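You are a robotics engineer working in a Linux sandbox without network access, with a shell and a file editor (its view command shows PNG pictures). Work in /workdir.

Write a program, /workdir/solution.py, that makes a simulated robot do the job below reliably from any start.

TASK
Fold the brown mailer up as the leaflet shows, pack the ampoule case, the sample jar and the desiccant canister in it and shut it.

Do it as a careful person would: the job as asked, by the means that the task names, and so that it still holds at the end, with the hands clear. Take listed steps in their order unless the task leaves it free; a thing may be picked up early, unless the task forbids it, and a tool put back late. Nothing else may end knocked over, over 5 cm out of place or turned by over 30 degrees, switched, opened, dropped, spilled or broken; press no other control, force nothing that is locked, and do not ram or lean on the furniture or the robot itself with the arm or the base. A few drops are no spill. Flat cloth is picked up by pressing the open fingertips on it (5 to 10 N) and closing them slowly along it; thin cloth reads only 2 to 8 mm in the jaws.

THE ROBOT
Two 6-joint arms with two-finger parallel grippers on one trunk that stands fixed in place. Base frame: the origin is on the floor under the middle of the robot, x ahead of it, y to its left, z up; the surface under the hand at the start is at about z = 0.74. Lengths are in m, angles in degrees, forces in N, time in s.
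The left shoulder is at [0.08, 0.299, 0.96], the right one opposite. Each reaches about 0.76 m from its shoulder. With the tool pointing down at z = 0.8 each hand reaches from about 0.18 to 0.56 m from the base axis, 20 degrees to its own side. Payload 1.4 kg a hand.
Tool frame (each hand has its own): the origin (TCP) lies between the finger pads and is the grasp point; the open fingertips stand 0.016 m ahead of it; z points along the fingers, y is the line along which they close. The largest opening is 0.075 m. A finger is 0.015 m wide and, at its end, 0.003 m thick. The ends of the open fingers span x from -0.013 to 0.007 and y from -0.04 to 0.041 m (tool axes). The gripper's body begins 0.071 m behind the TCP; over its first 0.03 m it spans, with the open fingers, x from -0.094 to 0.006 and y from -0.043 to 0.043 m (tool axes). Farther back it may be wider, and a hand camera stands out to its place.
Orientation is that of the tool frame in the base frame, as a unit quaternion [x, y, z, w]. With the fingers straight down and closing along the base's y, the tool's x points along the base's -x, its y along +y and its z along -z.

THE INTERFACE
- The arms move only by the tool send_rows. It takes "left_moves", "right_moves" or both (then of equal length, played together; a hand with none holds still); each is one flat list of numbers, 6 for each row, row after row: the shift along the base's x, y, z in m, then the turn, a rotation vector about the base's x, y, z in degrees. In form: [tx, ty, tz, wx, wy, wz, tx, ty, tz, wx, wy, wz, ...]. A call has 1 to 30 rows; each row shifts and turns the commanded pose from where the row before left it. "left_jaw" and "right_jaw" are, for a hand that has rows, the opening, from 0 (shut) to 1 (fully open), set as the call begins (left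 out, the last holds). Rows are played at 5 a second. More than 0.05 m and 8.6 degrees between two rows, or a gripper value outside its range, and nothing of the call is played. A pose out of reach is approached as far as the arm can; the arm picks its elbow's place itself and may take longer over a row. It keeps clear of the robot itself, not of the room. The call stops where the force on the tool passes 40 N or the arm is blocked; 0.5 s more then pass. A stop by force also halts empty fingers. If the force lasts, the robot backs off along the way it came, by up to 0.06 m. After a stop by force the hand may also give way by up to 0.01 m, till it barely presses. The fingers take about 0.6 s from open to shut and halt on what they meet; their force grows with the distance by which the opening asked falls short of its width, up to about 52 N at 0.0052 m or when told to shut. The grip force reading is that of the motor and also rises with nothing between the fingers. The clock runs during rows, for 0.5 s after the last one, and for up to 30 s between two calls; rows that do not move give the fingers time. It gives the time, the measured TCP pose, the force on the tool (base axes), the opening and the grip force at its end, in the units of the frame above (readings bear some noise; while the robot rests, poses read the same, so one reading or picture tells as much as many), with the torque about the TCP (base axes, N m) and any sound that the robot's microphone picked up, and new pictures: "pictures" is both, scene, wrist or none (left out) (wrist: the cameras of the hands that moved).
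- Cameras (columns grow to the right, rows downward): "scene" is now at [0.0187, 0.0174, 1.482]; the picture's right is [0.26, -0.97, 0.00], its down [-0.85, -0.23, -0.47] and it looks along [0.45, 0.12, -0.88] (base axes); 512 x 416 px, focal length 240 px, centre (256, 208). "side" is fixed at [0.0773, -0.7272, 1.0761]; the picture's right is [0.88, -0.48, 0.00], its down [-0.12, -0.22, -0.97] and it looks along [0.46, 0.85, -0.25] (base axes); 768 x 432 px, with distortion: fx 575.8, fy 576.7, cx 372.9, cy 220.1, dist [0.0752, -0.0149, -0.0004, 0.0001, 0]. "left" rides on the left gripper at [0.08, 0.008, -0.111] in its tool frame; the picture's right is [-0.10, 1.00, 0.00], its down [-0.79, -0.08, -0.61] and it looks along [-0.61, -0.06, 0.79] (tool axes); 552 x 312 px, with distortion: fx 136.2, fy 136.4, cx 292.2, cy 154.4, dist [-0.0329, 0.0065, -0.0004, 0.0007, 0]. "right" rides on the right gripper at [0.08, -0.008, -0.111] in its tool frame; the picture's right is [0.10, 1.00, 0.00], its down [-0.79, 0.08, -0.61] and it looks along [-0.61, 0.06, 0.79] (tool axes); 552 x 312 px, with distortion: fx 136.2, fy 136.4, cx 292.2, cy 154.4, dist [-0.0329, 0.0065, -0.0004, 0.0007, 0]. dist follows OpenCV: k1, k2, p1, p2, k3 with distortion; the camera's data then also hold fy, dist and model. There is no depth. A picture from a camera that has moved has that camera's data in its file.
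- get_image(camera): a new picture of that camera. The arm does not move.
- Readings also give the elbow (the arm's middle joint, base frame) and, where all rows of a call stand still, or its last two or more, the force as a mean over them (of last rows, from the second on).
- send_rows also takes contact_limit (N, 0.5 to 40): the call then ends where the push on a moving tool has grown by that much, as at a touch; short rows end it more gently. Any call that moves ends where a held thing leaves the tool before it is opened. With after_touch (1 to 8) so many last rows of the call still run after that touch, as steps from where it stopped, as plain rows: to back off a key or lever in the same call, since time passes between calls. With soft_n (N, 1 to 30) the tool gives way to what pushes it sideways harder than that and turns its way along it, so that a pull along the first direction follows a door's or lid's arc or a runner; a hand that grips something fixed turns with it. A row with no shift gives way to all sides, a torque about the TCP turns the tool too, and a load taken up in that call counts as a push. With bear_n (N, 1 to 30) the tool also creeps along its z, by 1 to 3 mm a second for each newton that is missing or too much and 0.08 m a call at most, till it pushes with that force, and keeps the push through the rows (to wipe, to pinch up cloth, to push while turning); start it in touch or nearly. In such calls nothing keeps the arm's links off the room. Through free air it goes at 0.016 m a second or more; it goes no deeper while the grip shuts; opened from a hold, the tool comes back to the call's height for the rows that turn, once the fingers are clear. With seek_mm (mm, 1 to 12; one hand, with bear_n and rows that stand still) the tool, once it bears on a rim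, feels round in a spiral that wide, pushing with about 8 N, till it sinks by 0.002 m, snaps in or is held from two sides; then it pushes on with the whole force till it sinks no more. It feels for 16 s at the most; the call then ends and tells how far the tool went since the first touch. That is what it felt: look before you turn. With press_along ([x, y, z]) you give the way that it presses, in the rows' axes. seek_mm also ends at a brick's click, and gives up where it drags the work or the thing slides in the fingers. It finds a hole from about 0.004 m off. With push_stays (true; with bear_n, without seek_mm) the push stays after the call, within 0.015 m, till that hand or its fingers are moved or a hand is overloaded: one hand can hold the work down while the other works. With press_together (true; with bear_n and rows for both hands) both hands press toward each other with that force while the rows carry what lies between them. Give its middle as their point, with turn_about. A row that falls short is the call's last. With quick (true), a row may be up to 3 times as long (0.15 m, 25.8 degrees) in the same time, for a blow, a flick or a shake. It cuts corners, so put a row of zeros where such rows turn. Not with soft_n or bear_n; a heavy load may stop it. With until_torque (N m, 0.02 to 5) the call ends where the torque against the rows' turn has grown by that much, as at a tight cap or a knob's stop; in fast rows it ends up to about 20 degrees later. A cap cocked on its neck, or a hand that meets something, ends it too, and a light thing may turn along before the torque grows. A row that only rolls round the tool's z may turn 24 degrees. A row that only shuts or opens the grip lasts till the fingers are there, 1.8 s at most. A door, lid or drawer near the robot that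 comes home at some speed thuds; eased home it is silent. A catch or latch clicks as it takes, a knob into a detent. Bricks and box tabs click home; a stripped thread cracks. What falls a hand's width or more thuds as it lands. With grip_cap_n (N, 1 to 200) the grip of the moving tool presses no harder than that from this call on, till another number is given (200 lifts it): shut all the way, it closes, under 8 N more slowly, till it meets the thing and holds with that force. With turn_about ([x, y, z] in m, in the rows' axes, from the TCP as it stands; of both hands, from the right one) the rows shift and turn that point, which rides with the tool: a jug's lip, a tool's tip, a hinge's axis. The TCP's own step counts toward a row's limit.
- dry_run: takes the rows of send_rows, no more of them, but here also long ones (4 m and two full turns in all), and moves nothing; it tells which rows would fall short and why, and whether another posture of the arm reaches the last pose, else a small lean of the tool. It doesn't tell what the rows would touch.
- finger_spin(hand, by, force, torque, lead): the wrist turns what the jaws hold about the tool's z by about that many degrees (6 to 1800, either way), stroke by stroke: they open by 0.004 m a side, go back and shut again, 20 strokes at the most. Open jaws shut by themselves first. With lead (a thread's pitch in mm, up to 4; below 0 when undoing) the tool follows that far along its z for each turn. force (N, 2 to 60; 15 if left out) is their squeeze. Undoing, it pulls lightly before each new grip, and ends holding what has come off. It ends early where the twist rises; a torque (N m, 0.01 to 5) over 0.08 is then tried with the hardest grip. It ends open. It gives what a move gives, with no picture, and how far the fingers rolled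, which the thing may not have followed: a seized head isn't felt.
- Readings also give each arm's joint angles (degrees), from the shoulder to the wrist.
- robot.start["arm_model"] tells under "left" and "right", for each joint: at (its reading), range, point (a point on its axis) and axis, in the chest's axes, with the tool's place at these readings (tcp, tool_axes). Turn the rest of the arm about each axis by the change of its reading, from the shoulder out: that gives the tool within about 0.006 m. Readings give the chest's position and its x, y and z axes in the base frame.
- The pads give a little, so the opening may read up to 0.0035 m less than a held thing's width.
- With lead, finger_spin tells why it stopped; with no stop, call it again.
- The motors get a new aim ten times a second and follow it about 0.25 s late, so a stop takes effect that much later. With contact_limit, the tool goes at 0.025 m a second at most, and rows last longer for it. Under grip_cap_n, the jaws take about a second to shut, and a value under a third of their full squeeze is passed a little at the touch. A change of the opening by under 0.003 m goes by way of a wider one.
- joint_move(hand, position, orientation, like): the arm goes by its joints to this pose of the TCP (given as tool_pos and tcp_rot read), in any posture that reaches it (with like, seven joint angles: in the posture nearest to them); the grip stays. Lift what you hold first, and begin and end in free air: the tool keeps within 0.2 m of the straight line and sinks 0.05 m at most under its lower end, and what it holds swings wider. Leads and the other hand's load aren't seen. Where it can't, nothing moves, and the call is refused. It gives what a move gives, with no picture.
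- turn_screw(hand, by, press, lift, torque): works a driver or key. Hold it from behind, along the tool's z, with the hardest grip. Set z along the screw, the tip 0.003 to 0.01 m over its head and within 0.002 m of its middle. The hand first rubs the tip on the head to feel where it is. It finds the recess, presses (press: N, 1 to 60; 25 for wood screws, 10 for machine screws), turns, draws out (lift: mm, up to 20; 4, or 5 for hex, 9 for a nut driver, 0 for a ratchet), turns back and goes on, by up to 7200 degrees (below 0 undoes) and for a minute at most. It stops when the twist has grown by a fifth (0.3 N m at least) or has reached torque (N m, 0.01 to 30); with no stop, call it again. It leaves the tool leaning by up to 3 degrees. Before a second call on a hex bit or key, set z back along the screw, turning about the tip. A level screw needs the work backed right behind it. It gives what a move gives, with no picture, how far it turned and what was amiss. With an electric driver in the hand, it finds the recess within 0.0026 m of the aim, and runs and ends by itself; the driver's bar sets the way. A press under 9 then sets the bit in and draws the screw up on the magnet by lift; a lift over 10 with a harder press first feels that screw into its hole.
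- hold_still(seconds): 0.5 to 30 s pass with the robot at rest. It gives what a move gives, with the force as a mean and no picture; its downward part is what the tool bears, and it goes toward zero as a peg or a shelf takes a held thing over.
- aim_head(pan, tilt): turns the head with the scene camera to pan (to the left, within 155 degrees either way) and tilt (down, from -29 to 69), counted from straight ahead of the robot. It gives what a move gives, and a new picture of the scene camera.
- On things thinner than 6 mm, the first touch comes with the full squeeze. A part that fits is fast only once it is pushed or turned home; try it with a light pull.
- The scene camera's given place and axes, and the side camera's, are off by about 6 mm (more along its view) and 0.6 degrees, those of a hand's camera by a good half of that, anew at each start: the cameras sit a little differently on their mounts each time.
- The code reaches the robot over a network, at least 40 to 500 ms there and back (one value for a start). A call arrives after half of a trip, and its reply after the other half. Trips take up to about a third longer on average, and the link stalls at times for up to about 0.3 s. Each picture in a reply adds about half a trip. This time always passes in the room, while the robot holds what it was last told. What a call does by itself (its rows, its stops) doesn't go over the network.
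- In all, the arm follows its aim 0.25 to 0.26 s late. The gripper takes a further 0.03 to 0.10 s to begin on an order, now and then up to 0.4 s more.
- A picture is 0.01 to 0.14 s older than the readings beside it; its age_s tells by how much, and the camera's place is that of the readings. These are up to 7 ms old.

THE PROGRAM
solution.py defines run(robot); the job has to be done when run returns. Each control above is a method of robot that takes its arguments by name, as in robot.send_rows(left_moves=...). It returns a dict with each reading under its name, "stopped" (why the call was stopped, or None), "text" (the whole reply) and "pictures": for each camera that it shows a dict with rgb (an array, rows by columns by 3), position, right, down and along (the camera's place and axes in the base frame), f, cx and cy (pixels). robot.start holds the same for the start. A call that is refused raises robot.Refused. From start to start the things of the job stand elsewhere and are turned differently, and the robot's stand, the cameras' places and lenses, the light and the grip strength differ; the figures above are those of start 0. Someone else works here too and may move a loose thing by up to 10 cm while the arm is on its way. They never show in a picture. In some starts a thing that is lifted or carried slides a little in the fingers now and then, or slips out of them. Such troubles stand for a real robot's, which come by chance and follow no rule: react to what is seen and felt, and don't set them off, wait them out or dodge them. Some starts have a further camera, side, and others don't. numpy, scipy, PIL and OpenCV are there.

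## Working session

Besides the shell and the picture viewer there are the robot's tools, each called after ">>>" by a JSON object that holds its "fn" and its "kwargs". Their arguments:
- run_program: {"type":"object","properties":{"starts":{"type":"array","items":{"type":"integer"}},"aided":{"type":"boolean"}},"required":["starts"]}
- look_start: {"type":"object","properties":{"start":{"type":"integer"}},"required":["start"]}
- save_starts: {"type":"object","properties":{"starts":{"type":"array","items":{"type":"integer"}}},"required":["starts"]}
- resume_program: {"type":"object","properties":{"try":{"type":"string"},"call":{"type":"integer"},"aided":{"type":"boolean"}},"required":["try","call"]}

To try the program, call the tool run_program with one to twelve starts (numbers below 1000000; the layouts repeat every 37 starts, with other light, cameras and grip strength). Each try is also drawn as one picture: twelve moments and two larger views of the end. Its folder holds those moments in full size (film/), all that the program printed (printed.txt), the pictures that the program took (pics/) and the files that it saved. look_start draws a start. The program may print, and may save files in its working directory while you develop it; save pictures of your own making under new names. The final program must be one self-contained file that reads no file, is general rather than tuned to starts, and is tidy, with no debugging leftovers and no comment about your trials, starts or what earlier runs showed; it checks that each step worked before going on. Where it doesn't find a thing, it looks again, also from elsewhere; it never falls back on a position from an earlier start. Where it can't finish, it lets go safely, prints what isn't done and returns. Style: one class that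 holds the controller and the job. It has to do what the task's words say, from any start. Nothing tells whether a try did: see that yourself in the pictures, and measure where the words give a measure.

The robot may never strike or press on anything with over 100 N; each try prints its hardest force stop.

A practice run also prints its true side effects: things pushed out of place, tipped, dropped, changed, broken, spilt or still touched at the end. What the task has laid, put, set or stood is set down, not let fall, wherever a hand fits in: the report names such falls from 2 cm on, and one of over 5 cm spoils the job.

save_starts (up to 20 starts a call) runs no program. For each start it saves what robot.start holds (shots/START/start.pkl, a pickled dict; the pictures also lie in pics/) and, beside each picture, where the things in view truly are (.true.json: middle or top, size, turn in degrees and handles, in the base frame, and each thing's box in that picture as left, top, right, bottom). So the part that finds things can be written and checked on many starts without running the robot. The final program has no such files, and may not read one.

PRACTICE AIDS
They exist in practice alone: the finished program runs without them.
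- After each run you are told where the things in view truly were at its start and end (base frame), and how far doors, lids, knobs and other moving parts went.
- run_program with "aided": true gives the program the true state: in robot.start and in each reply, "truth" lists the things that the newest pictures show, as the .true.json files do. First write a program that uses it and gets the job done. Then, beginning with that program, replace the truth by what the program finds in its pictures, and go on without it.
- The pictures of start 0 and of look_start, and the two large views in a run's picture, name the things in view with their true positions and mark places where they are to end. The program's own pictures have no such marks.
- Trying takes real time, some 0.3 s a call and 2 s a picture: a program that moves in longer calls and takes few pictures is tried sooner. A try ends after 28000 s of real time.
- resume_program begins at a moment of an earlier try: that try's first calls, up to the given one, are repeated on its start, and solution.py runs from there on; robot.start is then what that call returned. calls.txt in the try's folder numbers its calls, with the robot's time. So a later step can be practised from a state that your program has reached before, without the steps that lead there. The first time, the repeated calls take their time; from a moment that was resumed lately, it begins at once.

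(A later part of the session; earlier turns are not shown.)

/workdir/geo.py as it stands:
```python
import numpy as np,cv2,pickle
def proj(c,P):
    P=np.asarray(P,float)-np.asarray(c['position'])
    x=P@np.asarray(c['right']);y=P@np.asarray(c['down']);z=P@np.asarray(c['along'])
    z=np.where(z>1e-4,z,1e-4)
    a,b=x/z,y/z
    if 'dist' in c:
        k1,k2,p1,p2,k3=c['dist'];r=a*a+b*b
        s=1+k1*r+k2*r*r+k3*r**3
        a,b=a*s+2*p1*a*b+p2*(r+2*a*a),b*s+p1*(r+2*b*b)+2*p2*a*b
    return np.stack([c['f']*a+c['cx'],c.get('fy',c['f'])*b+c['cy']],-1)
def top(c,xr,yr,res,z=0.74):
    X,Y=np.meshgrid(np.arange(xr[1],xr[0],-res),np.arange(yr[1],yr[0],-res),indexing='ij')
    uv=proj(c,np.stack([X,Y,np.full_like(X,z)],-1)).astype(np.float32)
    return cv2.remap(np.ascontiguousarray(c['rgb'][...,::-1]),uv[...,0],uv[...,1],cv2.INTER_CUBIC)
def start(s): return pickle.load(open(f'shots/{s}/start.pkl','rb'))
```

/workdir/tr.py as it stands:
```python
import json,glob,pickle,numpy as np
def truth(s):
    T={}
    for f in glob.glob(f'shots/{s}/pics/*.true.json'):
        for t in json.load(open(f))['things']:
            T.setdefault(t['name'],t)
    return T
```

```bash
cd /workdir; cat steps.py; cat dev.py; cat exp.py; cat solution.py
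```

```text
from dev import *
def lift(P,h,hinge,r,R,top,push,grip):
    hinge=hinge@pose((3,-1.5,0)); out=lambda d,z,f=0,dn=0:(apply(hinge,(r+d,z,0)),R,hinge[:3,:3]@(-f,-dn,0))
    for k in range(4):
        P.go(h,[out(7,14),out(6,4),out(6,0,0,1.5),out(2,0,0,1.5),out(-1,0,2,2),out(-1,0,grip,2)],jaw=0,step=10,tag='push',braced=OTHER[h])
        P.go(h,[out(-1,1,grip,0)]+[around(hinge,a*top,r-1,R,0,push*min(1,a*3),grip) for a in (.12,.3,.55,.8,1)],braced=OTHER[h],tag='lift')
        a,rr=P.polar(h,hinge); P.say('   ',a,rr-r); ok=abs(rr-r)<12
        P.go(h,[around(hinge,a,rr,R,0,0,grip/2),around(hinge,a*.7,r-1,R,0,0,grip/2),around(hinge,a*.4,r-1,R,0,0,3),around(hinge,a*.3,r+2,R),out(12,25)] if ok else [around(hinge,a,r+13,R),out(12,30)],tag='off',braced=OTHER[h])
        if ok or P.mock: return
def press(P,h,p,R,f=18,z=3):
    z+=3*abs(R[2,1])+7*abs(R[2,0]); P.go(h,[((*p,40),R),((*p,12),R),((*p,z),R),((*p,z),R,(0,0,-f))],step=25,jaw=0)
def release(P,h,to=[],d=30):
    t=inv(P.box())@P.aim[h][0]; P.go(h,[(t[:3,3],t[:3,:3]),(t[:3,3]+(0,0,d) if t[2,2]<-.8 else t[:3,3]-d*t[:3,2],t[:3,:3])]+to)
def hop(P,h,p,R,z=None,jaw=None,**o):
    """up to z, over by the joints, down"""
    t=P.aim[h][0]; g=P.at(p,R)[0]
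    if z is None: return P.travel(h,g,jaw,**o)
    up=lambda m:pose((m[0,3],m[1,3],max(m[2,3],TABLE+z)),m[:3,:3])
    if t[2,3]<TABLE+z-1: P.move({h:[(up(t),np.zeros(3))]},45)
    P.travel(h,up(g),jaw,**(o if p[2]>=z else {}))
    if p[2]<z: P.go(h,[(p,R)],45,**o)
def park(P,h,z=170,**o):
    g=inv(P.box())@pose((290,SIDE[h]*310,TABLE+z),attitude(-SIDE[h]*50)); hop(P,h,g[:3,3],g[:3,:3],z,**o)
def carry(P,goal):
    end=P.box(np.r_[np.zeros(60),goal])
    for _ in range(4):
        box=P.box(); 
        if norm((end-box)[:3,3])<12 and abs(wrap(goal[2]-P.x[62]))<4: return
        best=[]; th=P.crease('front')
        for h in HANDS:
            for u in (-35,35,-70,70):
                for hd in (0,180):
                    for pitch in (0,25):
                        g=pose(apply(P.frame('front'),(u,-90,1.5)),attitude(hd,pitch,(90-th)*cosd(hd)))
                        ok=[P.reaches(h,blend(box,end,t)@g) and P.reaches(h,blend(box,end,t)@g@pose((0,0,-45))) for t in np.linspace(0,1,11)]+[False]
                        best.append((ok.index(False)-1,-len(best),h,g))
        n,_,h,g=max(best); P.say('carry',n,h,g[:3,3])
        park(P,OTHER[h],200)
        above=g@pose((0,0,-45)); hop(P,h,above[:3,3],above[:3,:3],120,jaw=30)
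        P.go(h,[(g[:3,3],g[:3,:3])],15); P.go(h,[(g[:3,3],g[:3,:3])],jaw=0,rest=2)
        rel=inv(P.tip(h))@box
        P.move({h:[(blend(box,end,t/10)@g,np.zeros(3)) for t in range(1,n+1)]},20,tag='carry')
        b=P.tip(h)@rel; P.x[BOX]=b[0,3],b[1,3],atand(b[1,0],b[0,0]); P.loosen(3,2); P.say('  box',P.x[BOX])
        P.move({h:[P.aim[h]]},jaws={h:30},rest=2); release(P,h,d=45)
def ear(P,h,which,goal=160):
    s=-SIDE[h]; name=h+' '+which+' ear'; spot=(123*s,79*(1 if which=='back' else -1)); R=attitude(90+35*s,25,30*s) if which=='front' else attitude(90,25,52*s)
    a=P.crease(name); p=P.behind(name,a-16,spot,R)[0]
    P.go(h,[((175*s,0,60),R),(p+(55*s,0,10),R)] if which=='back' else [(p+(25*s,0,20),R)],jaw=0); P.go(h,[(p,R)],20,tag='beside')
    a=P.bend(h,name,a-10,goal,spot,R,stride=35)
    P.now=P.robot.hold_still(seconds=6)
    P.go(h,[P.behind(name,b,spot,R,max(0,(b-90)/35)) for b in(130,105,80,65)],15,tag='back'); p=P.behind(name,65,spot,R)[0]
    P.go(h,[(p+(40*s,0,20),R)],25)
    P.assume(name,0.58*a,6)
def ears(P,h):
    s=-SIDE[h]; o=OTHER[h]; R=attitude(90,22,-s*15)
    hop(P,h,(175*s,-70,90),attitude(90+35*s,25,30*s),90,jaw=0)
    hop(P,o,(-42*s,0,70),R,100,jaw=0); press(P,o,(-42*s,0),R,17)
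    ear(P,h,'front'); ear(P,h,'back')
def roll_pose(P,h,phi,rho=38,v=0,pitch=12,outer=90,slack=0):
    s=-SIDE[h]; ch={h+' outer':outer,h+' rim':phi/2,h+' inner':phi/2}
    Fi,Fo=P.frame(h+' inner',**ch),P.frame(h+' outer',**ch)
    pi,po=apply(Fi,(s*(158+rho),v,0)),apply(Fo,(s*(151.3-rho),v,0))
    lean=min(atand(pi[2]-po[2],s*(po[0]-pi[0])),55); R=attitude(90,pitch,s*lean); y=np.array([-s*cosd(lean),0,sind(lean)])
    gap=min(norm(pi-po)+slack,75)
    return (pi-y*gap/2,R,3.2*(Fi[:3,2]+(Fo[:3,2] if gap<75 else 0))),gap
def grip_pose(P,o,angle=None):
    s=-SIDE[o]; th=P.crease('front') if angle is None else angle
    return pose(apply(P.frame('front',front=th),(50*s,-88,1.5)),attitude(90+90*s,22,-(90-th)*s))
def clamp(P,o,f=12):
    g=grip_pose(P,o); a=g@pose((0,0,-45)); hop(P,o,a[:3,3],a[:3,:3],100,jaw=34)
    P.go(o,[(g[:3,3],g[:3,:3])],15); P.go(o,[(g[:3,3],g[:3,:3])],jaw=0,rest=1)
    g=grip_pose(P,o,91); P.go(o,[(g[:3,3],g[:3,:3]),(g[:3,3],g[:3,:3],(0,0,-f))],10,tag='clamp'); P.assume('front',90,2)
def unclamp(P,o):
    g=grip_pose(P,o); P.go(o,[(g[:3,3],g[:3,:3])]); P.go(o,[(g[:3,3],g[:3,:3])],jaw=30,rest=1); P.go(o,[(g[:3,3]+(0,0,50),g[:3,:3])])
def side(P,h,f=12):
    s=-SIDE[h]; o=OTHER[h]; L=attitude(90,0,58*s)
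    hop(P,h,(235*s,-20,50),L,90,jaw=0)
    clamp(P,o); g=grip_pose(P,o,91); up=pose((0,0,30))@about(np.array([0,-54,0]),(18,0,0))@g
    P.go(o,[(g[:3,3],g[:3,:3]),(up[:3,3],up[:3,:3])],15,tag='raise'); P.snap(half=(160,110))
    H=hinge_at((93.3*s,0,1.5),(s,0,0))
    P.go(h,[((228*s,-20,11),L),((202*s,-20,10),L)],step=15,tag='under')
    P.go(o,[(g[:3,3],g[:3,:3]),(g[:3,3],g[:3,:3],(0,0,-f))],15,tag='set')
    P.go(h,[around(H,a,r,L,4,1.2) for a,r in((12,107),(25,103),(45,97),(65,93))],step=25,tag='up',braced=o)
    P.go(h,[around(H,a,r,L,4,1.4) for a,r in((80,92),(95,92))],step=25,tag='up',braced=o); P.snap(h)
    P.go(h,[around(H,70,92,L,4,.5),around(H,40,96,L,4),around(H,30,140,L)],tag='off')
    square(P,h); P.save('s1')
    roll(P,h)
def roll(P,h):
    o=OTHER[h]; w,g=roll_pose(P,h,0,outer=35)
    P.go(h,[(w[0]+(-20*SIDE[h],0,10),w[1])],jaw=75,rest=1)
    P.go(h,[w[:2]]+[roll_pose(P,h,0,outer=a)[0] for a in(60,75,90)],step=15,tag='roll0',braced=o)
    P.go(h,[roll_pose(P,h,a)[0] for a in(20,40,60)],step=15,tag='roll60',braced=o); P.snap(h)
    for phi in(80,100,120,135,150,165,180):
        w,g=roll_pose(P,h,phi); P.go(h,[w],jaw=g,step=10,tag='roll%d'%phi,braced=o)
        if phi in(100,150): P.snap(h)
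    P.go(h,[w],jaw=0,rest=3,tag='squeeze'); P.snap(h)
    P.go(h,[w],jaw=25,rest=3,tag='let'); release(P,h,d=60); unclamp(P,o)
def walls(P):
    h='right' if abs(wrap(P.x[62]))>90 else 'left'; o=OTHER[h]; g=-SIDE[h]; U=30*g
    A=lambda lean,pitch=0:attitude(90+90*g,pitch,g*lean); Rr=A(55); Rl=A(-52)
    release(P,h,[((U,280,50),A(0))])
    P.go(o,[((U,-72,70),A(-25))]); press(P,o,(U,-72),A(-25),20)
    HF=hinge_at((U,-54,1.5),(0,-1,0)); HB=hinge_at((U,54,1.5),(0,1,0)); H0=hinge_at((U,-54,1.5),(0,1,0))
    lift(P,h,hinge_at((U,112.2,1.5),(0,1,0)),155.8,A(0),50,1.2,9)
    under=[((U,284,14),Rr),((U,272,5),Rr),((U,250,6),Rr)]
    P.go(h,under,step=15)
    P.go(h,[around(H0,a,r,Rr,4,.7) for a,r in((6,301),(15,294),(25,284),(35,277),(45,273),(55,270),(66,268),(75,268))],step=35,tag='up')
    P.go(h,[around(H0,a,r,Rr,4,0) for a,r in((55,272),(40,280),(26,292),(16,305),(10,340))],step=45)
    release(P,o,[((U,-130,40),Rl)]); P.note('front set')
    P.go(h,[((U,270,80),A(45)),((U,50,70),A(45))]); press(P,h,(U,16),A(45))
    P.go(o,[((U,-122,14),Rl),((U,-112,6),Rl),around(HF,18,46,Rl,4)],step=15,tag='under')
    a=P.bend(o,'front',15,148,(U,-100),Rl)
    P.now=P.robot.hold_still(seconds=15); P.note('held')
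    P.go(o,[P.behind('front',b,(U,-100),Rl,max(0,(b-85)/14)) for b in(130,110,90,75)]+[((U,-85,80),Rl)],braced=h,tag='back')
    release(P,h,[((U,200,70),Rr),((U,290,60),Rr)]); P.assume('front',86,4)
    R=A(-3); P.go(o,[((U,-60,90),A(-20)),((U,-22,75),R)]); press(P,o,(U,-22),R,15)
    P.go(h,under,step=15)
    P.go(h,[around(HB,a,r,Rr,4,1) for a,r in((8,195),(20,195),(35,197),(50,200),(65,200),(80,200),(92,198))],step=40,tag='up')
    P.go(h,[around(HB,a,r,Rr,4,0) for a,r in((75,198),(55,198),(35,198))]+[((U,228,60),Rr),((U,200,25),Rr),((U,150,14),Rr),((U,110,14),Rr),((U,98,18),Rr)],step=35,tag='in')
    a=P.bend(h,'back',25,148,(U,104),Rr)
    P.now=P.robot.hold_still(seconds=15); P.note('held')
    P.go(h,[P.behind('back',b,(U,100),Rr,max(0,(b-85)/10)) for b in(130,110,90,70)]+[((U,110,25),Rr),((U,250,30),Rr),((U,290,60),Rr)],braced=o,tag='back')
    release(P,o,d=80); P.assume('back',84,5); P.assume('lid',-33,8); P.cheat()
def square(P,h):
    s=-SIDE[h]; R=attitude(90,0,55*s); spot=(80*s,92)
    P.go(h,[((225*s,60,60),R),((190*s,95,30),R),P.behind('back',50,spot,R)]+[P.behind('back',a,spot,R,f) for a,f in((70,0),(85,2),(95,4),(85,1),(70,0))]+[((100*s,85,30),R),((190*s,95,30),R),((235*s,60,60),R)],25,tag='back in')
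def look(P,show=False):
    for h in HANDS: hop(P,h,(-170*SIDE[h],0,130),attitude(90-60*SIDE[h],10,0),110,pictures='both' if h=='right' else 'none')
    P.loosen(3,2); P.see('right','left','scene',show=show); P.cheat(box=norm(truth_of(P.robot.truth)[0][:3]-P.x[BOX])>4) if not P.mock else 0
import os,pickle,numpy as np,cv2,traceback,copy
from core import *
import core
np.set_printoptions(precision=1,suppress=True,linewidth=220)
TN={'front wall':'front','back wall':'back','lid':'lid','tuck flap':'tuck'}
for h in HANDS: TN.update({h+' front ear':h+' front ear',h+' back ear':h+' back ear',h+' lid wing':h+' wing',h+' outer wall':h+' outer',h+' wall top':h+' rim',h+' inner wall':h+' inner'})
I=lambda v:','.join('%d'%round(a) for a in v)
def short(n): w=n.split(); return n if len(w)==1 else w[0][0].upper()+(''.join(a[0] for a in w[1:]) if len(w)>2 else w[1][:3])
def truth_of(r):
    A={};B=None
    for t in r.get('truth',[]):
        if t['name']=='brown mailer': B=np.array([t['centre'][0]*1e3,t['centre'][1]*1e3,t['yaw'],t['tilt']])
        elif 'now' in t and t['name'][13:] in TN: A[TN[t['name'][13:]]]=t['now']
    return B,A
def overlay(P,pic,k=2,edges=True):
    im=cv2.resize(np.ascontiguousarray(pic['rgb'][...,::-1]),None,fx=k,fy=k,interpolation=cv2.INTER_CUBIC)
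    if edges:
        for p in P.card_edges(pic,P.x)[0]: cv2.circle(im,tuple(np.round((p+0.5)*k-0.5).astype(int).tolist()),1,(255,0,255),-1)
    return im
class Tap:
    """logs every call"""
    def __init__(s,r,n=0): s.r=r; s.start=r.start; s.log=[]; s.n=n; s.Refused=getattr(r,'Refused',Exception); s.truth=r.start
    def __getattr__(s,name):
        def f(**k):
            r=getattr(s.r,name)(**k); s.log.append((name,k,r)); s.n+=name!='dry_run'
            if r.get('truth'): s.truth=r
            return r
        return f
class Dev(Packer):
    def __init__(s,robot,state=None):
        if state: s.robot=Tap(robot); s.now=robot.start
        else: super().__init__(Tap(robot))
        s.mock=getattr(robot,'mock',None) is True; s.f=open('out.txt','w'); s.shots=[]; s.data=[]; s.true={}
        if state:
            d=pickle.load(open(state,'rb')); s.robot.n=d.pop('n'); d.pop('last'); s.__dict__.update(d)
    def save(s,name):
        if s.mock: return
        d={k:v for k,v in s.__dict__.items() if k not in('robot','now','f','shots','data','mock')}
        name=os.path.basename(os.getcwd())[:3]+name; pickle.dump(dict(d,n=s.robot.n,last={k:v for k,v in s.now.items() if k!='pictures'}),open('/workdir/st/%s.pkl'%name,'wb')); s.say('SAVED',name,'call',s.robot.n)
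    def say(s,*a): print(*a,file=s.f,flush=True)
    def tr(s):
        B,A=truth_of(s.robot.truth); s.true.update(A)
        A={short(k):'%.0f'%(round(v)+0) for k,v in sorted(A.items())}; A['M']='' if B is None else '%d,%d,%d/%d'%tuple(B); last=s.__dict__.setdefault('shown',{})
        out=' '.join(k+'='+v for k,v in A.items() if last.get(k,'0')!=v); last.update(A); return out
    def cheat(s,box=False,angles=True):
        if s.mock: return
        B,A=truth_of(s.robot.truth); s.true.update(A)
        if box and B is not None: s.assume(BOX,B[:3],[1,1,.5])
        if angles:
            for k,v in s.true.items(): s.assume(k,v,0.5 if k in A else 5)
    def move(s,paths,step=35,jaws=None,rest=0,*a,tag=None,**o):
        if a: s.say('  RESUMED')
        why=super().move(paths,step,jaws,rest,*a,**o)
        if tag or why:
            for h in paths:
                B=inv(s.box()); t=(B@s.tip(h))[:3,3]; snd=[l for l in s.now['text'].split('\n') if any(w in l for w in('sound','heard','short','reach','meet'))]
                s.say(s.robot.n,tag,h[0].upper(),I(t),'e',I(t-(B@paths[h][-1][0])[:3,3]),'F',I(s.effort(h)),*(['g%.1f'%s.gap(h)] if s.gap(h)>.3 else []),s.tr(),why or '',*snd)
        return why
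    def note(s,*a):
        hs=[h for h in a if isinstance(h,str) and h in HANDS]
        s.say(s.robot.n,*[('%.1f'%v if isinstance(v,(float,np.floating)) else v) for v in a],*(['F',s.effort(hs[0]),'o',s.where(OTHER[hs[0]])] if hs else []),s.tr(),*s.sounds())
    def sounds(s): return [l for l in s.now['text'].split('\n') if any(w in l for w in('sound','heard','short','reach','meet'))]
    def both(s,l,r,step=35,jaws=None,**o): return s.move({'left':[s.at(*p) for p in l],'right':[s.at(*p) for p in r]},step,jaws,**o)
    def see(s,*cams,show=False,fingers=False,cheat=True):
        if s.mock: return
        for c in cams:
            p=s.shoot(c)
            if cheat: s.cheat()
            s.data.append(dict(pic={k:v for k,v in p.items() if k not in('brown','light')},x=s.x.copy(),cov=s.cov.copy(),mount=s.mount,true=dict(s.true),B=truth_of(s.robot.truth)[0],n=s.robot.n))
            if fingers and c in HANDS: s.fit_fingers(p)
            r,_=s.fit_card(p); s.say('  see',c,len(r),(abs(np.nan_to_num(r,nan=9))<1).sum(),I(s.x[BOX]))
            if show: s.add(overlay(s,p,2)[:560,150:959] if c in HANDS else overlay(s,p))
    def add(s,im):
        im=cv2.resize(im,(520,360),interpolation=cv2.INTER_AREA if im.shape[0]>360 else cv2.INTER_CUBIC); cv2.putText(im,str(s.robot.n),(4,18),0,0.6,(0,0,255),2); s.shots.append(im)
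    def snap(s,cam='side',at=(0,0,30),half=(130,90)):
        if s.mock: return
        c=s.robot.get_image(camera=cam)['pictures'][cam]; im=np.ascontiguousarray(c['rgb'][...,::-1])
        if cam in HANDS: return s.add(im[:250,110:470])
        u,v=project(c,apply(inv(s.stated(c))@s.box(),at)); s.add(cv2.getRectSubPix(im,(2*half[0],2*half[1]),(float(u),float(v))))
    def done(s):
        pickle.dump(s.robot.log,open('log.pkl','wb')); pickle.dump(s.data,open('data.pkl','wb'))
        S=s.shots or [np.zeros((10,10,3),np.uint8)]; S=S+[S[0]*0]*(-len(S)%3); im=np.vstack([np.hstack(S[i:i+3]) for i in range(0,len(S),3)])
        cv2.imwrite('/workdir/v/last.png',im); cv2.imwrite('shots.png',im)
        s.f.close(); open('/workdir/v/last.txt','w').write(open('out.txt').read())
def low(p,R,g,F=(0,0,0)):
    y=R[:,1]*np.sign(R[2,1]); return (np.array(p)+y*g/2,R,F)
from steps import *
STATE='/workdir/st/031b1.pkl'
def main(P):
    P.card=True
    side(P,'right'); P.snap('scene',half=(80,55)); P.save('b2')
import sys; sys.path.insert(0,'/workdir')
import traceback
import dev,exp
def run(robot):
    P=getattr(exp,'Exp',dev.Dev)(robot,exp.STATE)
    try: exp.main(P)
    except Exception: P.say(traceback.format_exc())
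    P.done()
```

```bash
cd /workdir; cat mock.py; cat kin.py
```

```text
import sys,pickle,numpy as np,kin,core
from dev import *
from geo import start
from tr import truth
def clear(S,frames):
    o={}
    for k,(n,v) in enumerate(PANELS.items()):
        Q=apply(inv(frames[k]),S[:,:3]); P=np.array(v[3],float); E=np.roll(P,-1,0)-P
        d=Q[:,None,:2]-P; t=np.clip((d*E).sum(2)/(E*E).sum(1),0,1); e=norm(d-t[...,None]*E,axis=2).min(1)
        c=np.clip(np.round((Q[:,:2]+(225,120))*2),0,(899,799)).astype(int); e[CHART[c[:,1],c[:,0]]==k]=0
        o[short(n)]=(np.hypot(e,Q[:,2]-1.5)-1.5-S[:,3]).min()
    return o
def body(h,tip,gap):
    M=tip@inv(TIP); M=M.copy(); M[:3,3]/=1e3; S,q,m=kin.body(h,M,gap/1e3); return S,q,m
class Rob:
    mock=True
    def __init__(s,st): s.start=st
    def __getattr__(s,n): return lambda **k:s.start
class Mock:
    t=0; card=False
    def move(s,paths,step=35,jaws=None,rest=0,tag=None,**o):
        s.g=getattr(s,'g',None) or {h:Packer.gap(s,h) for h in HANDS}; s.g.update(jaws or {}); w={}
        R={h:s.route(h,p,step) for h,p in paths.items()}; n=max(map(len,R.values())); s.t+=0.2*(n+rest)+0.8
        def lo(k,v): w[k]=min(w.get(k,1e9),v)
        for i in range(n):
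            for h in R: s.aim[h]=R[h][min(i,len(R[h])-1)]
            B={h:body(h,s.aim[h][0],s.g[h]) for h in HANDS}; lo('arms',kin.dist(B['left'][0],B['right'][0])*1e3)
            s.cm=getattr(s,'cm',{h:s.sent[h] for h in HANDS})
            for h in R:
                s.cm[h]=s.command(h,*s.aim[h])
                if o.get('braced'): b=o['braced']; s.cm[b]=s.command(b,s.aim[b][0],s.aim[b][1]-s.aim[h][1]*(.5,.5,0))
            lo('cmd',kin.dist(*[body(h,s.cm[h]@TIP,s.g[h])[0] for h in HANDS])*1e3)
            for h in R:
                S,q,m=B[h]; qc,mc=inverse(h,s.cm[h]); lo(h[0]+'reach',min(m*1e3,mc)); lo(h[0]+'lim',np.minimum(qc-LOWEST,HIGHEST-qc).min()+12); lo(h[0]+'plate',kin.plate(S)*1e3)
                S=S*1e3; far=norm(S[:,:3]-s.aim[h][0][:3,3],axis=1)>75; lo(h[0]+'table',(S[far,2]-S[far,3]-740).min()+10)
                if s.card:
                    for k,v in clear(S,panel_frames(s.box(),s.x[CREASES])).items():
                        if v<4: lo(h[0]+':'+k,v)
        t=' '.join('%s=%.0f'%kv for kv in w.items() if kv[1]<(45 if kv[0]=='arms' else 20))
        if t: print(tag or [(h[0],s.where(h).round()) for h in R],t)
    def note(s,*a): pass
    def effort(s,h): return s.aim[h][1]@s.box()[:3,:3]
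    def tip(s,h): return s.aim[h][0] if h in s.aim else Packer.tip(s,h)
if __name__=='__main__':
    import exp
    if exp.STATE: st=pickle.load(open(exp.STATE,'rb'))['last']; st['pictures']=start(0)['pictures']
    else: st=start(int(sys.argv[1])); st['truth']=list(truth(int(sys.argv[1])).values())
    class MD(Mock,getattr(exp,'Exp',Dev)): pass
    P=MD(Rob(st),exp.STATE); exp.main(P); print('time',round(P.t))
import numpy as np
from scipy.spatial.transform import Rotation as Rot
from scipy.spatial.distance import cdist
LO=np.array([-148,-88,2,-88,2,-118.]);HI=np.array([173,118,175,88,178,118.])
SG={'left':1,'right':-1}
L1=0.264;L2=np.hypot(0.245,0.06);A2=np.degrees(np.arctan2(0.06,0.245))
def ik(h,M):
    """joint angles (deg) and skeleton; reach margin in m"""
    sg=SG[h];R=M[:3,:3];W=M[:3,3]-0.1664*R[:,2]-0.044*R[:,0]
    b=np.array([0.06,0.3*sg,0.96]);d=W-b;az=np.arctan2(d[1],d[0])
    er=np.array([np.cos(az),np.sin(az),0]);n=np.array([-er[1],er[0],0]);ez=np.array([0,0,1.])
    z=R[:,2];dl=z-n*(z@n);dl/=np.linalg.norm(dl);up=np.cross(dl,n)
    q5=90+sg*np.degrees(np.arcsin(z@n));J4=W-0.074*dl;J2=b+0.02*er
    r,hh=(J4-J2)@er,(J4-J2)[2];D=np.hypot(r,hh);margin=L1+L2-D;D=min(D,L1+L2-1e-6)
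    e1=np.arctan2(hh,r)+np.arccos(np.clip((L1*L1+D*D-L2*L2)/(2*L1*D),-1,1))
    J3=J2+L1*(np.cos(e1)*er+np.sin(e1)*ez);f=J4-J3;e2=np.degrees(np.arctan2(f[2],f@er))
    q2=90-np.degrees(e1);q3=90+A2-e2-q2;q4=-np.degrees(np.arctan2(dl[2],dl@er))-q2-(q3-90)
    q4=(q4+180)%360-180
    q6=-sg*np.degrees(np.arctan2(np.cross(-up,R[:,0])@z,-up@R[:,0]))
    return np.array([-sg*np.degrees(az),q2,q3,q4,q5,q6]),margin,(J2,J3,J4,W,up,n)
def fk(h,q):
    sg=SG[h]
    P=np.array([[0.06,0.3*sg,0.92],[0.08,0.3*sg,0.96],[0.08,0.3*sg,1.224],[0.325,0.3*sg,1.284],[0.399,0.3*sg,1.284],[0.399,0.3*sg,1.284]])
    A=np.array([[0,0,-sg],[0,1,0],[0,1,0],[0,1,0],[0,0,sg],[-sg,0,0.]])
    M=np.eye(4);pts=[];ax=[]
    for p,a,t in zip(P,A,np.radians(np.array(q)-[0,0,90,0,90,0])):
        pts.append(M[:3,:3]@p+M[:3,3]);ax.append(M[:3,:3]@a)
        S=np.eye(4);S[:3,:3]=Rot.from_rotvec(a*t).as_matrix();S[:3,3]=p-S[:3,:3]@p;M=M@S
    E=np.array([[0,0,1,0.5654],[0,1,0,0.3*sg],[-1,0,0,1.24],[0,0,0,1]])
    return M@E,np.array(pts),np.array(ax)
def seg(a,b,r,n): return [np.r_[a+(b-a)*t,r] for t in np.linspace(0,1,n)]
def hand(h,gap):
    S=[];v=np.array
    for sg in(1,-1):
        for z,t,x in((0.014,.003,-.006),(0.005,.004,-.013),(-0.005,.006,-.021),(-.017,.01,-.029),(-.03,.015,-.037),(-.045,.02,-.048),(-.06,.02,-.085)):
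            S+=seg(v([0.006-t/2,sg*(gap/2+t/2),z]),v([x+t/2,sg*(gap/2+t/2),z]),t/2,int((0.006-x)/0.012)+2)
    for y in np.linspace(-.031,.031,5): S+=seg(v([-.006,y,-.083]),v([-.082,y,-.083]),.013,6)
    S+=seg(v([-.044,0,-.11]),v([-.044,0,-.185]),.031,5)+seg(v([-.083,0,-.1]),v([-.083,0,-.115]),.014,2)
    S+=seg(v([-.01,0,-.125]),v([.07,.008*SG[h],-.122]),.006,7)+[np.r_[.088,.008*SG[h],-.121,.018]]
    return v(S)
def body(h,M,gap=0):
    q,m,(J2,J3,J4,W,up,n)=ik(h,M);S=hand(h,gap);S[:,:3]=S[:,:3]@M[:3,:3].T+M[:3,3]
    A=seg(W+0.04*up,W+0.062*up,.032,2)+seg(J4-0.012*n,J4+0.012*n,.033,2)+seg(J4+0.04*up,W+0.05*up,.022,2)+seg(J3+(J4-J3)*.15,J4,.038,8)+seg(J2,J3,.042,7)
    return np.vstack([S,A]),q,m
def dist(A,B): return (cdist(A[:,:3],B[:,:3])-A[:,3,None]-B[None,:,3]).min()
def plate(S):
    S=S[:-7];d=np.maximum(np.abs(S[:,:3]-[0.045,0,0.817])-[0.122,0.425,0.03],0)
    return (np.linalg.norm(d,axis=1)-S[:,3]).min()
```

```bash
cd /workdir; sed -n 280,320p core.py; cat expA.py; cat geo.py tr.py plot.py; cat runs/033_start36/out.txt
```

```text
        return base @ forward(hand, angles + offsets)[0] @ tool

    def tip(self, hand):
        """Where the fingertips really are."""
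        return self.tool(hand, inverse(hand, self.read(hand))[0] - FLEX * self.strain(hand), self.x) @ TIP

    def strain(self, hand):
        """How far a load holds each joint back from its command."""
        return inverse(hand, self.sent[hand])[0] - self.slack[hand] - inverse(hand, self.read(hand))[0]

    def levers(self, hand, angles):
        tool, points, axes = forward(hand, angles)
        return np.cross(axes, (tool @ TIP)[:3, 3] - points)

    def effort(self, hand):
        """The force with which the fingertips push, in the mailer's frame."""
        levers = self.levers(hand, inverse(hand, self.read(hand))[0]) / (STIFFNESS * FRICTION)[:, None]
        return np.linalg.lstsq(levers, self.strain(hand) / FRICTION, rcond=None)[0] @ self.box()[:3, :3]

    def where(self, hand, frame=np.eye(4)):
        """The fingertips in a frame that is given in the mailer's."""
        return (inv(self.box() @ frame) @ self.tip(hand))[:3, 3]

    def motor_angles(self, hand, tip):
        offsets, base, tool, _ = self.arm_errors(hand, self.x)
        angles, reach = inverse(hand, inv(base) @ tip @ inv(tool @ TIP))
        return angles - offsets, reach

    def box(self, x=None):
        px, py, yaw = (self.x if x is None else x)[BOX]
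        return pose((px, py, TABLE), rot((0, 0, yaw)))

    def crease(self, name):
        return self.x[CREASES.start + NAMES.index(name) - 1]

    def assume(self, part, mean, spread):
        """Forget what was known of a part of the estimate and start it anew."""
        if isinstance(part, str):
            part = slice(CREASES.start + NAMES.index(part) - 1, CREASES.start + NAMES.index(part))
        self.x[part] = mean
        self.cov[part, :] = self.cov[:, part] = 0
from dev import *
STATE='/workdir/st/a0.pkl'
U=30
A=lambda lean,pitch=0,head=0:attitude(180+head,pitch,lean)
def lift(P,h,hinge,r,R,top,push,grip):
    hinge=hinge@pose((3,-1.5,0)); out=lambda d,z,f=0,dn=0:(apply(hinge,(r+d,z,0)),R,hinge[:3,:3]@(-f,-dn,0))
    for k in range(4):
        P.go(h,[out(7,14),out(6,4),out(6,0,0,1.5),out(2,0,0,1.5),out(-1,0,2,2),out(-1,0,grip,2)],jaw=0,step=10,tag='push',braced=OTHER[h])
        P.go(h,[out(-1,1,grip,0)]+[around(hinge,a*top,r-1,R,0,push*min(1,a*3),grip) for a in (.12,.3,.55,.8,1)],braced=OTHER[h],tag='lift')
        a,rr=P.polar(h,hinge); P.say('   ',a,rr-r); ok=abs(rr-r)<12
        P.go(h,[around(hinge,a,rr,R,0,0,grip/2),around(hinge,a*.7,r-1,R,0,0,grip/2),around(hinge,a*.4,r-1,R,0,0,3),around(hinge,a*.3,r+2,R),out(12,25)] if ok else [around(hinge,a,r+13,R),out(12,30)],tag='off',braced=OTHER[h])
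        if ok or P.mock: return
def press(P,h,p,R,f=18,z=3):
    z+=3*norm(R[:2,2]); P.go(h,[((*p,40),R),((*p,12),R),((*p,z),R),((*p,z),R,(0,0,-f))],step=25,jaw=0,tag='press')
def release(P,h,to,R=None):
    t=inv(P.box())@P.aim[h][0]; P.go(h,[(t[:3,3],t[:3,:3]),(t[:3,3]-30*t[:3,2],t[:3,:3])]+to,tag='free')
def main(P):
    Rr=A(55); Rl=A(-45)
    release(P,'right',[((U,280,50),A(0))])
    P.go('left',[((U,-72,70),A(-25))]); press(P,'left',(U,-72),A(-25),20)
    HF=hinge_at((U,-54,1.5),(0,-1,0)); HB=hinge_at((U,54,1.5),(0,1,0)); H0=hinge_at((U,-54,1.5),(0,1,0))
    lift(P,'right',hinge_at((U,112.2,1.5),(0,1,0)),155.8,A(0),50,1.2,9)
    under=[((U,284,14),Rr),((U,272,5),Rr),((U,250,6),Rr)]
    P.go('right',under,step=15,tag='under')
    P.go('right',[around(H0,a,r,Rr,4,.7) for a,r in((6,301),(15,294),(25,284),(35,277))],step=35,tag='up'); P.snap(half=(260,180),at=(0,60,100))
    P.go('right',[around(H0,a,r,Rr,4,.7) for a,r in((45,273),(55,270),(68,268))],step=35,tag='up'); P.snap(half=(260,180),at=(0,60,100))
    P.go('right',[around(H0,a,r,Rr,4,0) for a,r in((55,272),(40,280),(26,292),(16,305),(10,340))],step=45,tag='down')
    release(P,'left',[((U,-130,40),Rl)])
    P.go('right',[((U,270,80),A(45)),((U,50,70),A(45))],pictures='wrist'); P.loosen(3,2); P.see('right',show=True)
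    press(P,'right',(U,14),A(45))
    P.go('left',[((U,-122,14),Rl),((U,-112,6),Rl),around(HF,18,46,Rl,4)],step=15,tag='under')
    P.swing('left',HF,45,134,Rl,180)
    P.now=P.robot.hold_still(seconds=15); P.note('held')
    P.go('left',[around(HF,a,45,Rl,4,max(0,(a-80)/14)) for a in(110,90,70)]+[((U,-85,80),Rl)],braced='right',tag='back')
    release(P,'right',[((U,200,70),Rr),((U,290,60),Rr)])
    R=A(-3)
    P.go('left',[((U,-60,90),A(-20)),((U,-22,75),R)]); press(P,'left',(U,-22),R,15)
    P.save('a1')
    P.go('right',under,step=15,tag='under')
    P.go('right',[around(HB,a,r,Rr,4,1) for a,r in((8,195),(20,195),(35,197),(50,200),(65,200),(80,200),(92,198))],step=40,tag='up')
    P.go('right',[around(HB,a,r,Rr,4,0) for a,r in((75,198),(55,198),(35,198))]+[((U,228,60),Rr),((U,200,25),Rr),((U,150,14),Rr),((U,110,14),Rr),((U,92,16),Rr)],step=35,tag='in')
    P.swing('right',HB,43,138,Rr,180)
    P.snap(half=(160,110),at=(0,30,80))
    P.now=P.robot.hold_still(seconds=15); P.note('held')
    P.go('right',[around(HB,a,43,Rr,4,max(0,(a-80)/12)) for a in(110,90,70,50)]+[((U,150,30),Rr),((U,280,50),Rr)],braced='left',tag='back')
    release(P,'left',[((U,-22,80),R)])
    P.save('a2')
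    P.snap('scene',half=(80,55))
import numpy as np,cv2,pickle
def proj(c,P):
    P=np.asarray(P,float)-np.asarray(c['position'])
    x=P@np.asarray(c['right']);y=P@np.asarray(c['down']);z=P@np.asarray(c['along'])
    z=np.where(z>1e-4,z,1e-4)
    a,b=x/z,y/z
    if 'dist' in c:
        k1,k2,p1,p2,k3=c['dist'];r=a*a+b*b
        s=1+k1*r+k2*r*r+k3*r**3
        a,b=a*s+2*p1*a*b+p2*(r+2*a*a),b*s+p1*(r+2*b*b)+2*p2*a*b
    return np.stack([c['f']*a+c['cx'],c.get('fy',c['f'])*b+c['cy']],-1)
def top(c,xr,yr,res,z=0.74):
    X,Y=np.meshgrid(np.arange(xr[1],xr[0],-res),np.arange(yr[1],yr[0],-res),indexing='ij')
    uv=proj(c,np.stack([X,Y,np.full_like(X,z)],-1)).astype(np.float32)
    return cv2.remap(np.ascontiguousarray(c['rgb'][...,::-1]),uv[...,0],uv[...,1],cv2.INTER_CUBIC)
def start(s): return pickle.load(open(f'shots/{s}/start.pkl','rb'))
import json,glob,pickle,numpy as np
def truth(s):
    T={}
    for f in glob.glob(f'shots/{s}/pics/*.true.json'):
        for t in json.load(open(f))['things']:
            T.setdefault(t['name'],t)
    return T
import cv2,numpy as np
COL=[(200,0,0),(0,0,220),(0,150,0),(0,140,220),(180,0,180),(150,150,0),(0,0,0),(120,120,120)]
def scatter(x,y,c=None,title='',w=480,h=340,line=False):
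    im=np.full((h,w,3),255,np.uint8);x=np.asarray(x,float);y=np.asarray(y,float)
    def ax(v):
        lo,hi=v.min(),v.max();m=(hi-lo)*.05+1e-9;s=10**np.floor(np.log10((hi-lo+1e-9)/4));s*=[k for k in(1,2,5,10) if (hi-lo)/s/k<=9][0]
        return lo-m,hi+m,np.arange(np.ceil(lo/s)*s,hi,s)
    x0,x1,tx=ax(x);y0,y1,ty=ax(y);X=lambda v:int(40+(v-x0)/(x1-x0)*(w-45));Y=lambda v:int(h-20-(v-y0)/(y1-y0)*(h-25))
    for t in tx: cv2.line(im,(X(t),0),(X(t),h-20),(215,)*3); cv2.putText(im,'%g'%round(t,6),(X(t)-10,h-5),0,.4,(0,0,0))
    for t in ty: cv2.line(im,(40,Y(t)),(w,Y(t)),(215,)*3); cv2.putText(im,'%g'%round(t,6),(0,Y(t)+4),0,.4,(0,0,0))
    for i in range(len(x)):
        k=COL[int(c[i])%8 if c is not None else 0]; cv2.circle(im,(X(x[i]),Y(y[i])),2,k,-1)
        if line and i and (c is None or c[i]==c[i-1]): cv2.line(im,(X(x[i-1]),Y(y[i-1])),(X(x[i]),Y(y[i])),k)
    cv2.putText(im,title,(50,18),0,.55,(0,0,0),1); return im
def grid(ims,n=3,f='/workdir/v/a.png'):
    ims=ims+[ims[0]*0+255]*(-len(ims)%n); cv2.imwrite(f,np.vstack([np.hstack(ims[i:i+n]) for i in range(0,len(ims),n)]))
141 clamp L -46,-48,32 e 4,6,-3 F -3,-3,-6 g2.4 back=59 front=89 Lbe=101 Rfe=91 M=404,19,-90/0 
142 raise L -49,-64,55 e 1,0,-9 F -5,-6,12 g2.4 back=60 front=59 M=397,23,-90/14 
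144 under R 236,-27,66 e 34,-7,56 F 0,0,0 M=398,23,-90/14 stopped in row 5 (right hand): the arm was blocked (forearm on something outside); the commanded pose is now the measured one
145 set L -50,-52,33 e 0,1,-3 F -1,-1,-9 g2.4 back=61 front=91 Rout=1 M=400,22,-91/0 
147 up R 228,-23,74 e 91,-23,-10 F 0,0,0 front=90 M=401,22,-90/0 stopped in row 4 (right hand): the arm was blocked (forearm on something outside); the commanded pose is now the measured one
149 up R 210,-24,71 e 121,-24,-23 F 0,0,0 M=402,22,-90/0 stopped in row 3 (right hand): the arm was blocked; the commanded pose is now the measured one
152 off R 206,-23,71 e -8,-23,-1 F 0,0,0 M=403,22,-90/0 stopped in row 2 (right hand): the arm was blocked; the commanded pose is now the measured one
154 back in R 208,-37,97 e -27,-97,37 F 3,-4,4 back=62 M=403,21,-91/0 stopped in row 4 (right hand): the arm was blocked (forearm on something outside); the commanded pose is now the measured one
SAVED 033s1 call 154
156 roll0 R 154,30,38 e 38,30,-35 F -5,-14,13 g74.9 front=92 Rinn=5 Rout=0 Rrim=5 M=401,47,-84/0 
158 roll60 R 143,36,30 e 64,36,-25 F 0,0,0 g74.9 Rinn=1 Rrim=0 M=401,57,-84/0 stopped in row 3 (right hand): the force on the tool passed its limit at 40 N (the readings are from after the stop); the commanded pose is now the measured one
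160 roll80 R 127,43,25 e 54,43,-22 F -16,-7,3 g68.0 back=63 front=93 Rinn=0 M=397,71,-81/0 
161 roll100 R 127,44,18 e 54,44,-22 F -12,-11,9 g59.0 M=397,72,-81/0 
163 roll120 R 130,32,12 e 56,32,-21 F -12,-8,7 g47.7 Rout=1 M=394,73,-84/0 
164 roll135 R 133,30,14 e 56,30,-15 F -13,-7,4 g39.8 Rinn=1 Rout=3 Rrim=1 M=394,74,-84/0 
165 roll150 R 136,29,17 e 55,29,-8 F -13,-6,0 g29.8 Rinn=7 Rout=0 Rrim=7 
167 roll165 R 139,27,23 e 54,27,0 F -12,-5,-3 g20.7 Rinn=11 Rrim=10 M=393,74,-85/0 
168 roll180 R 93,-3,20 e 3,-3,-1 F -1,0,0 g9.2 Rinn=0 Rout=1 Rrim=0 M=393,73,-85/0 
169 squeeze R 87,-5,21 e -3,-5,0 F 1,1,0 g0.4 M=393,72,-85/0 
171 let R 87,-5,21 e -3,-5,-1 F 1,1,0 g24.8  
SAVED 033b2 call 176
```

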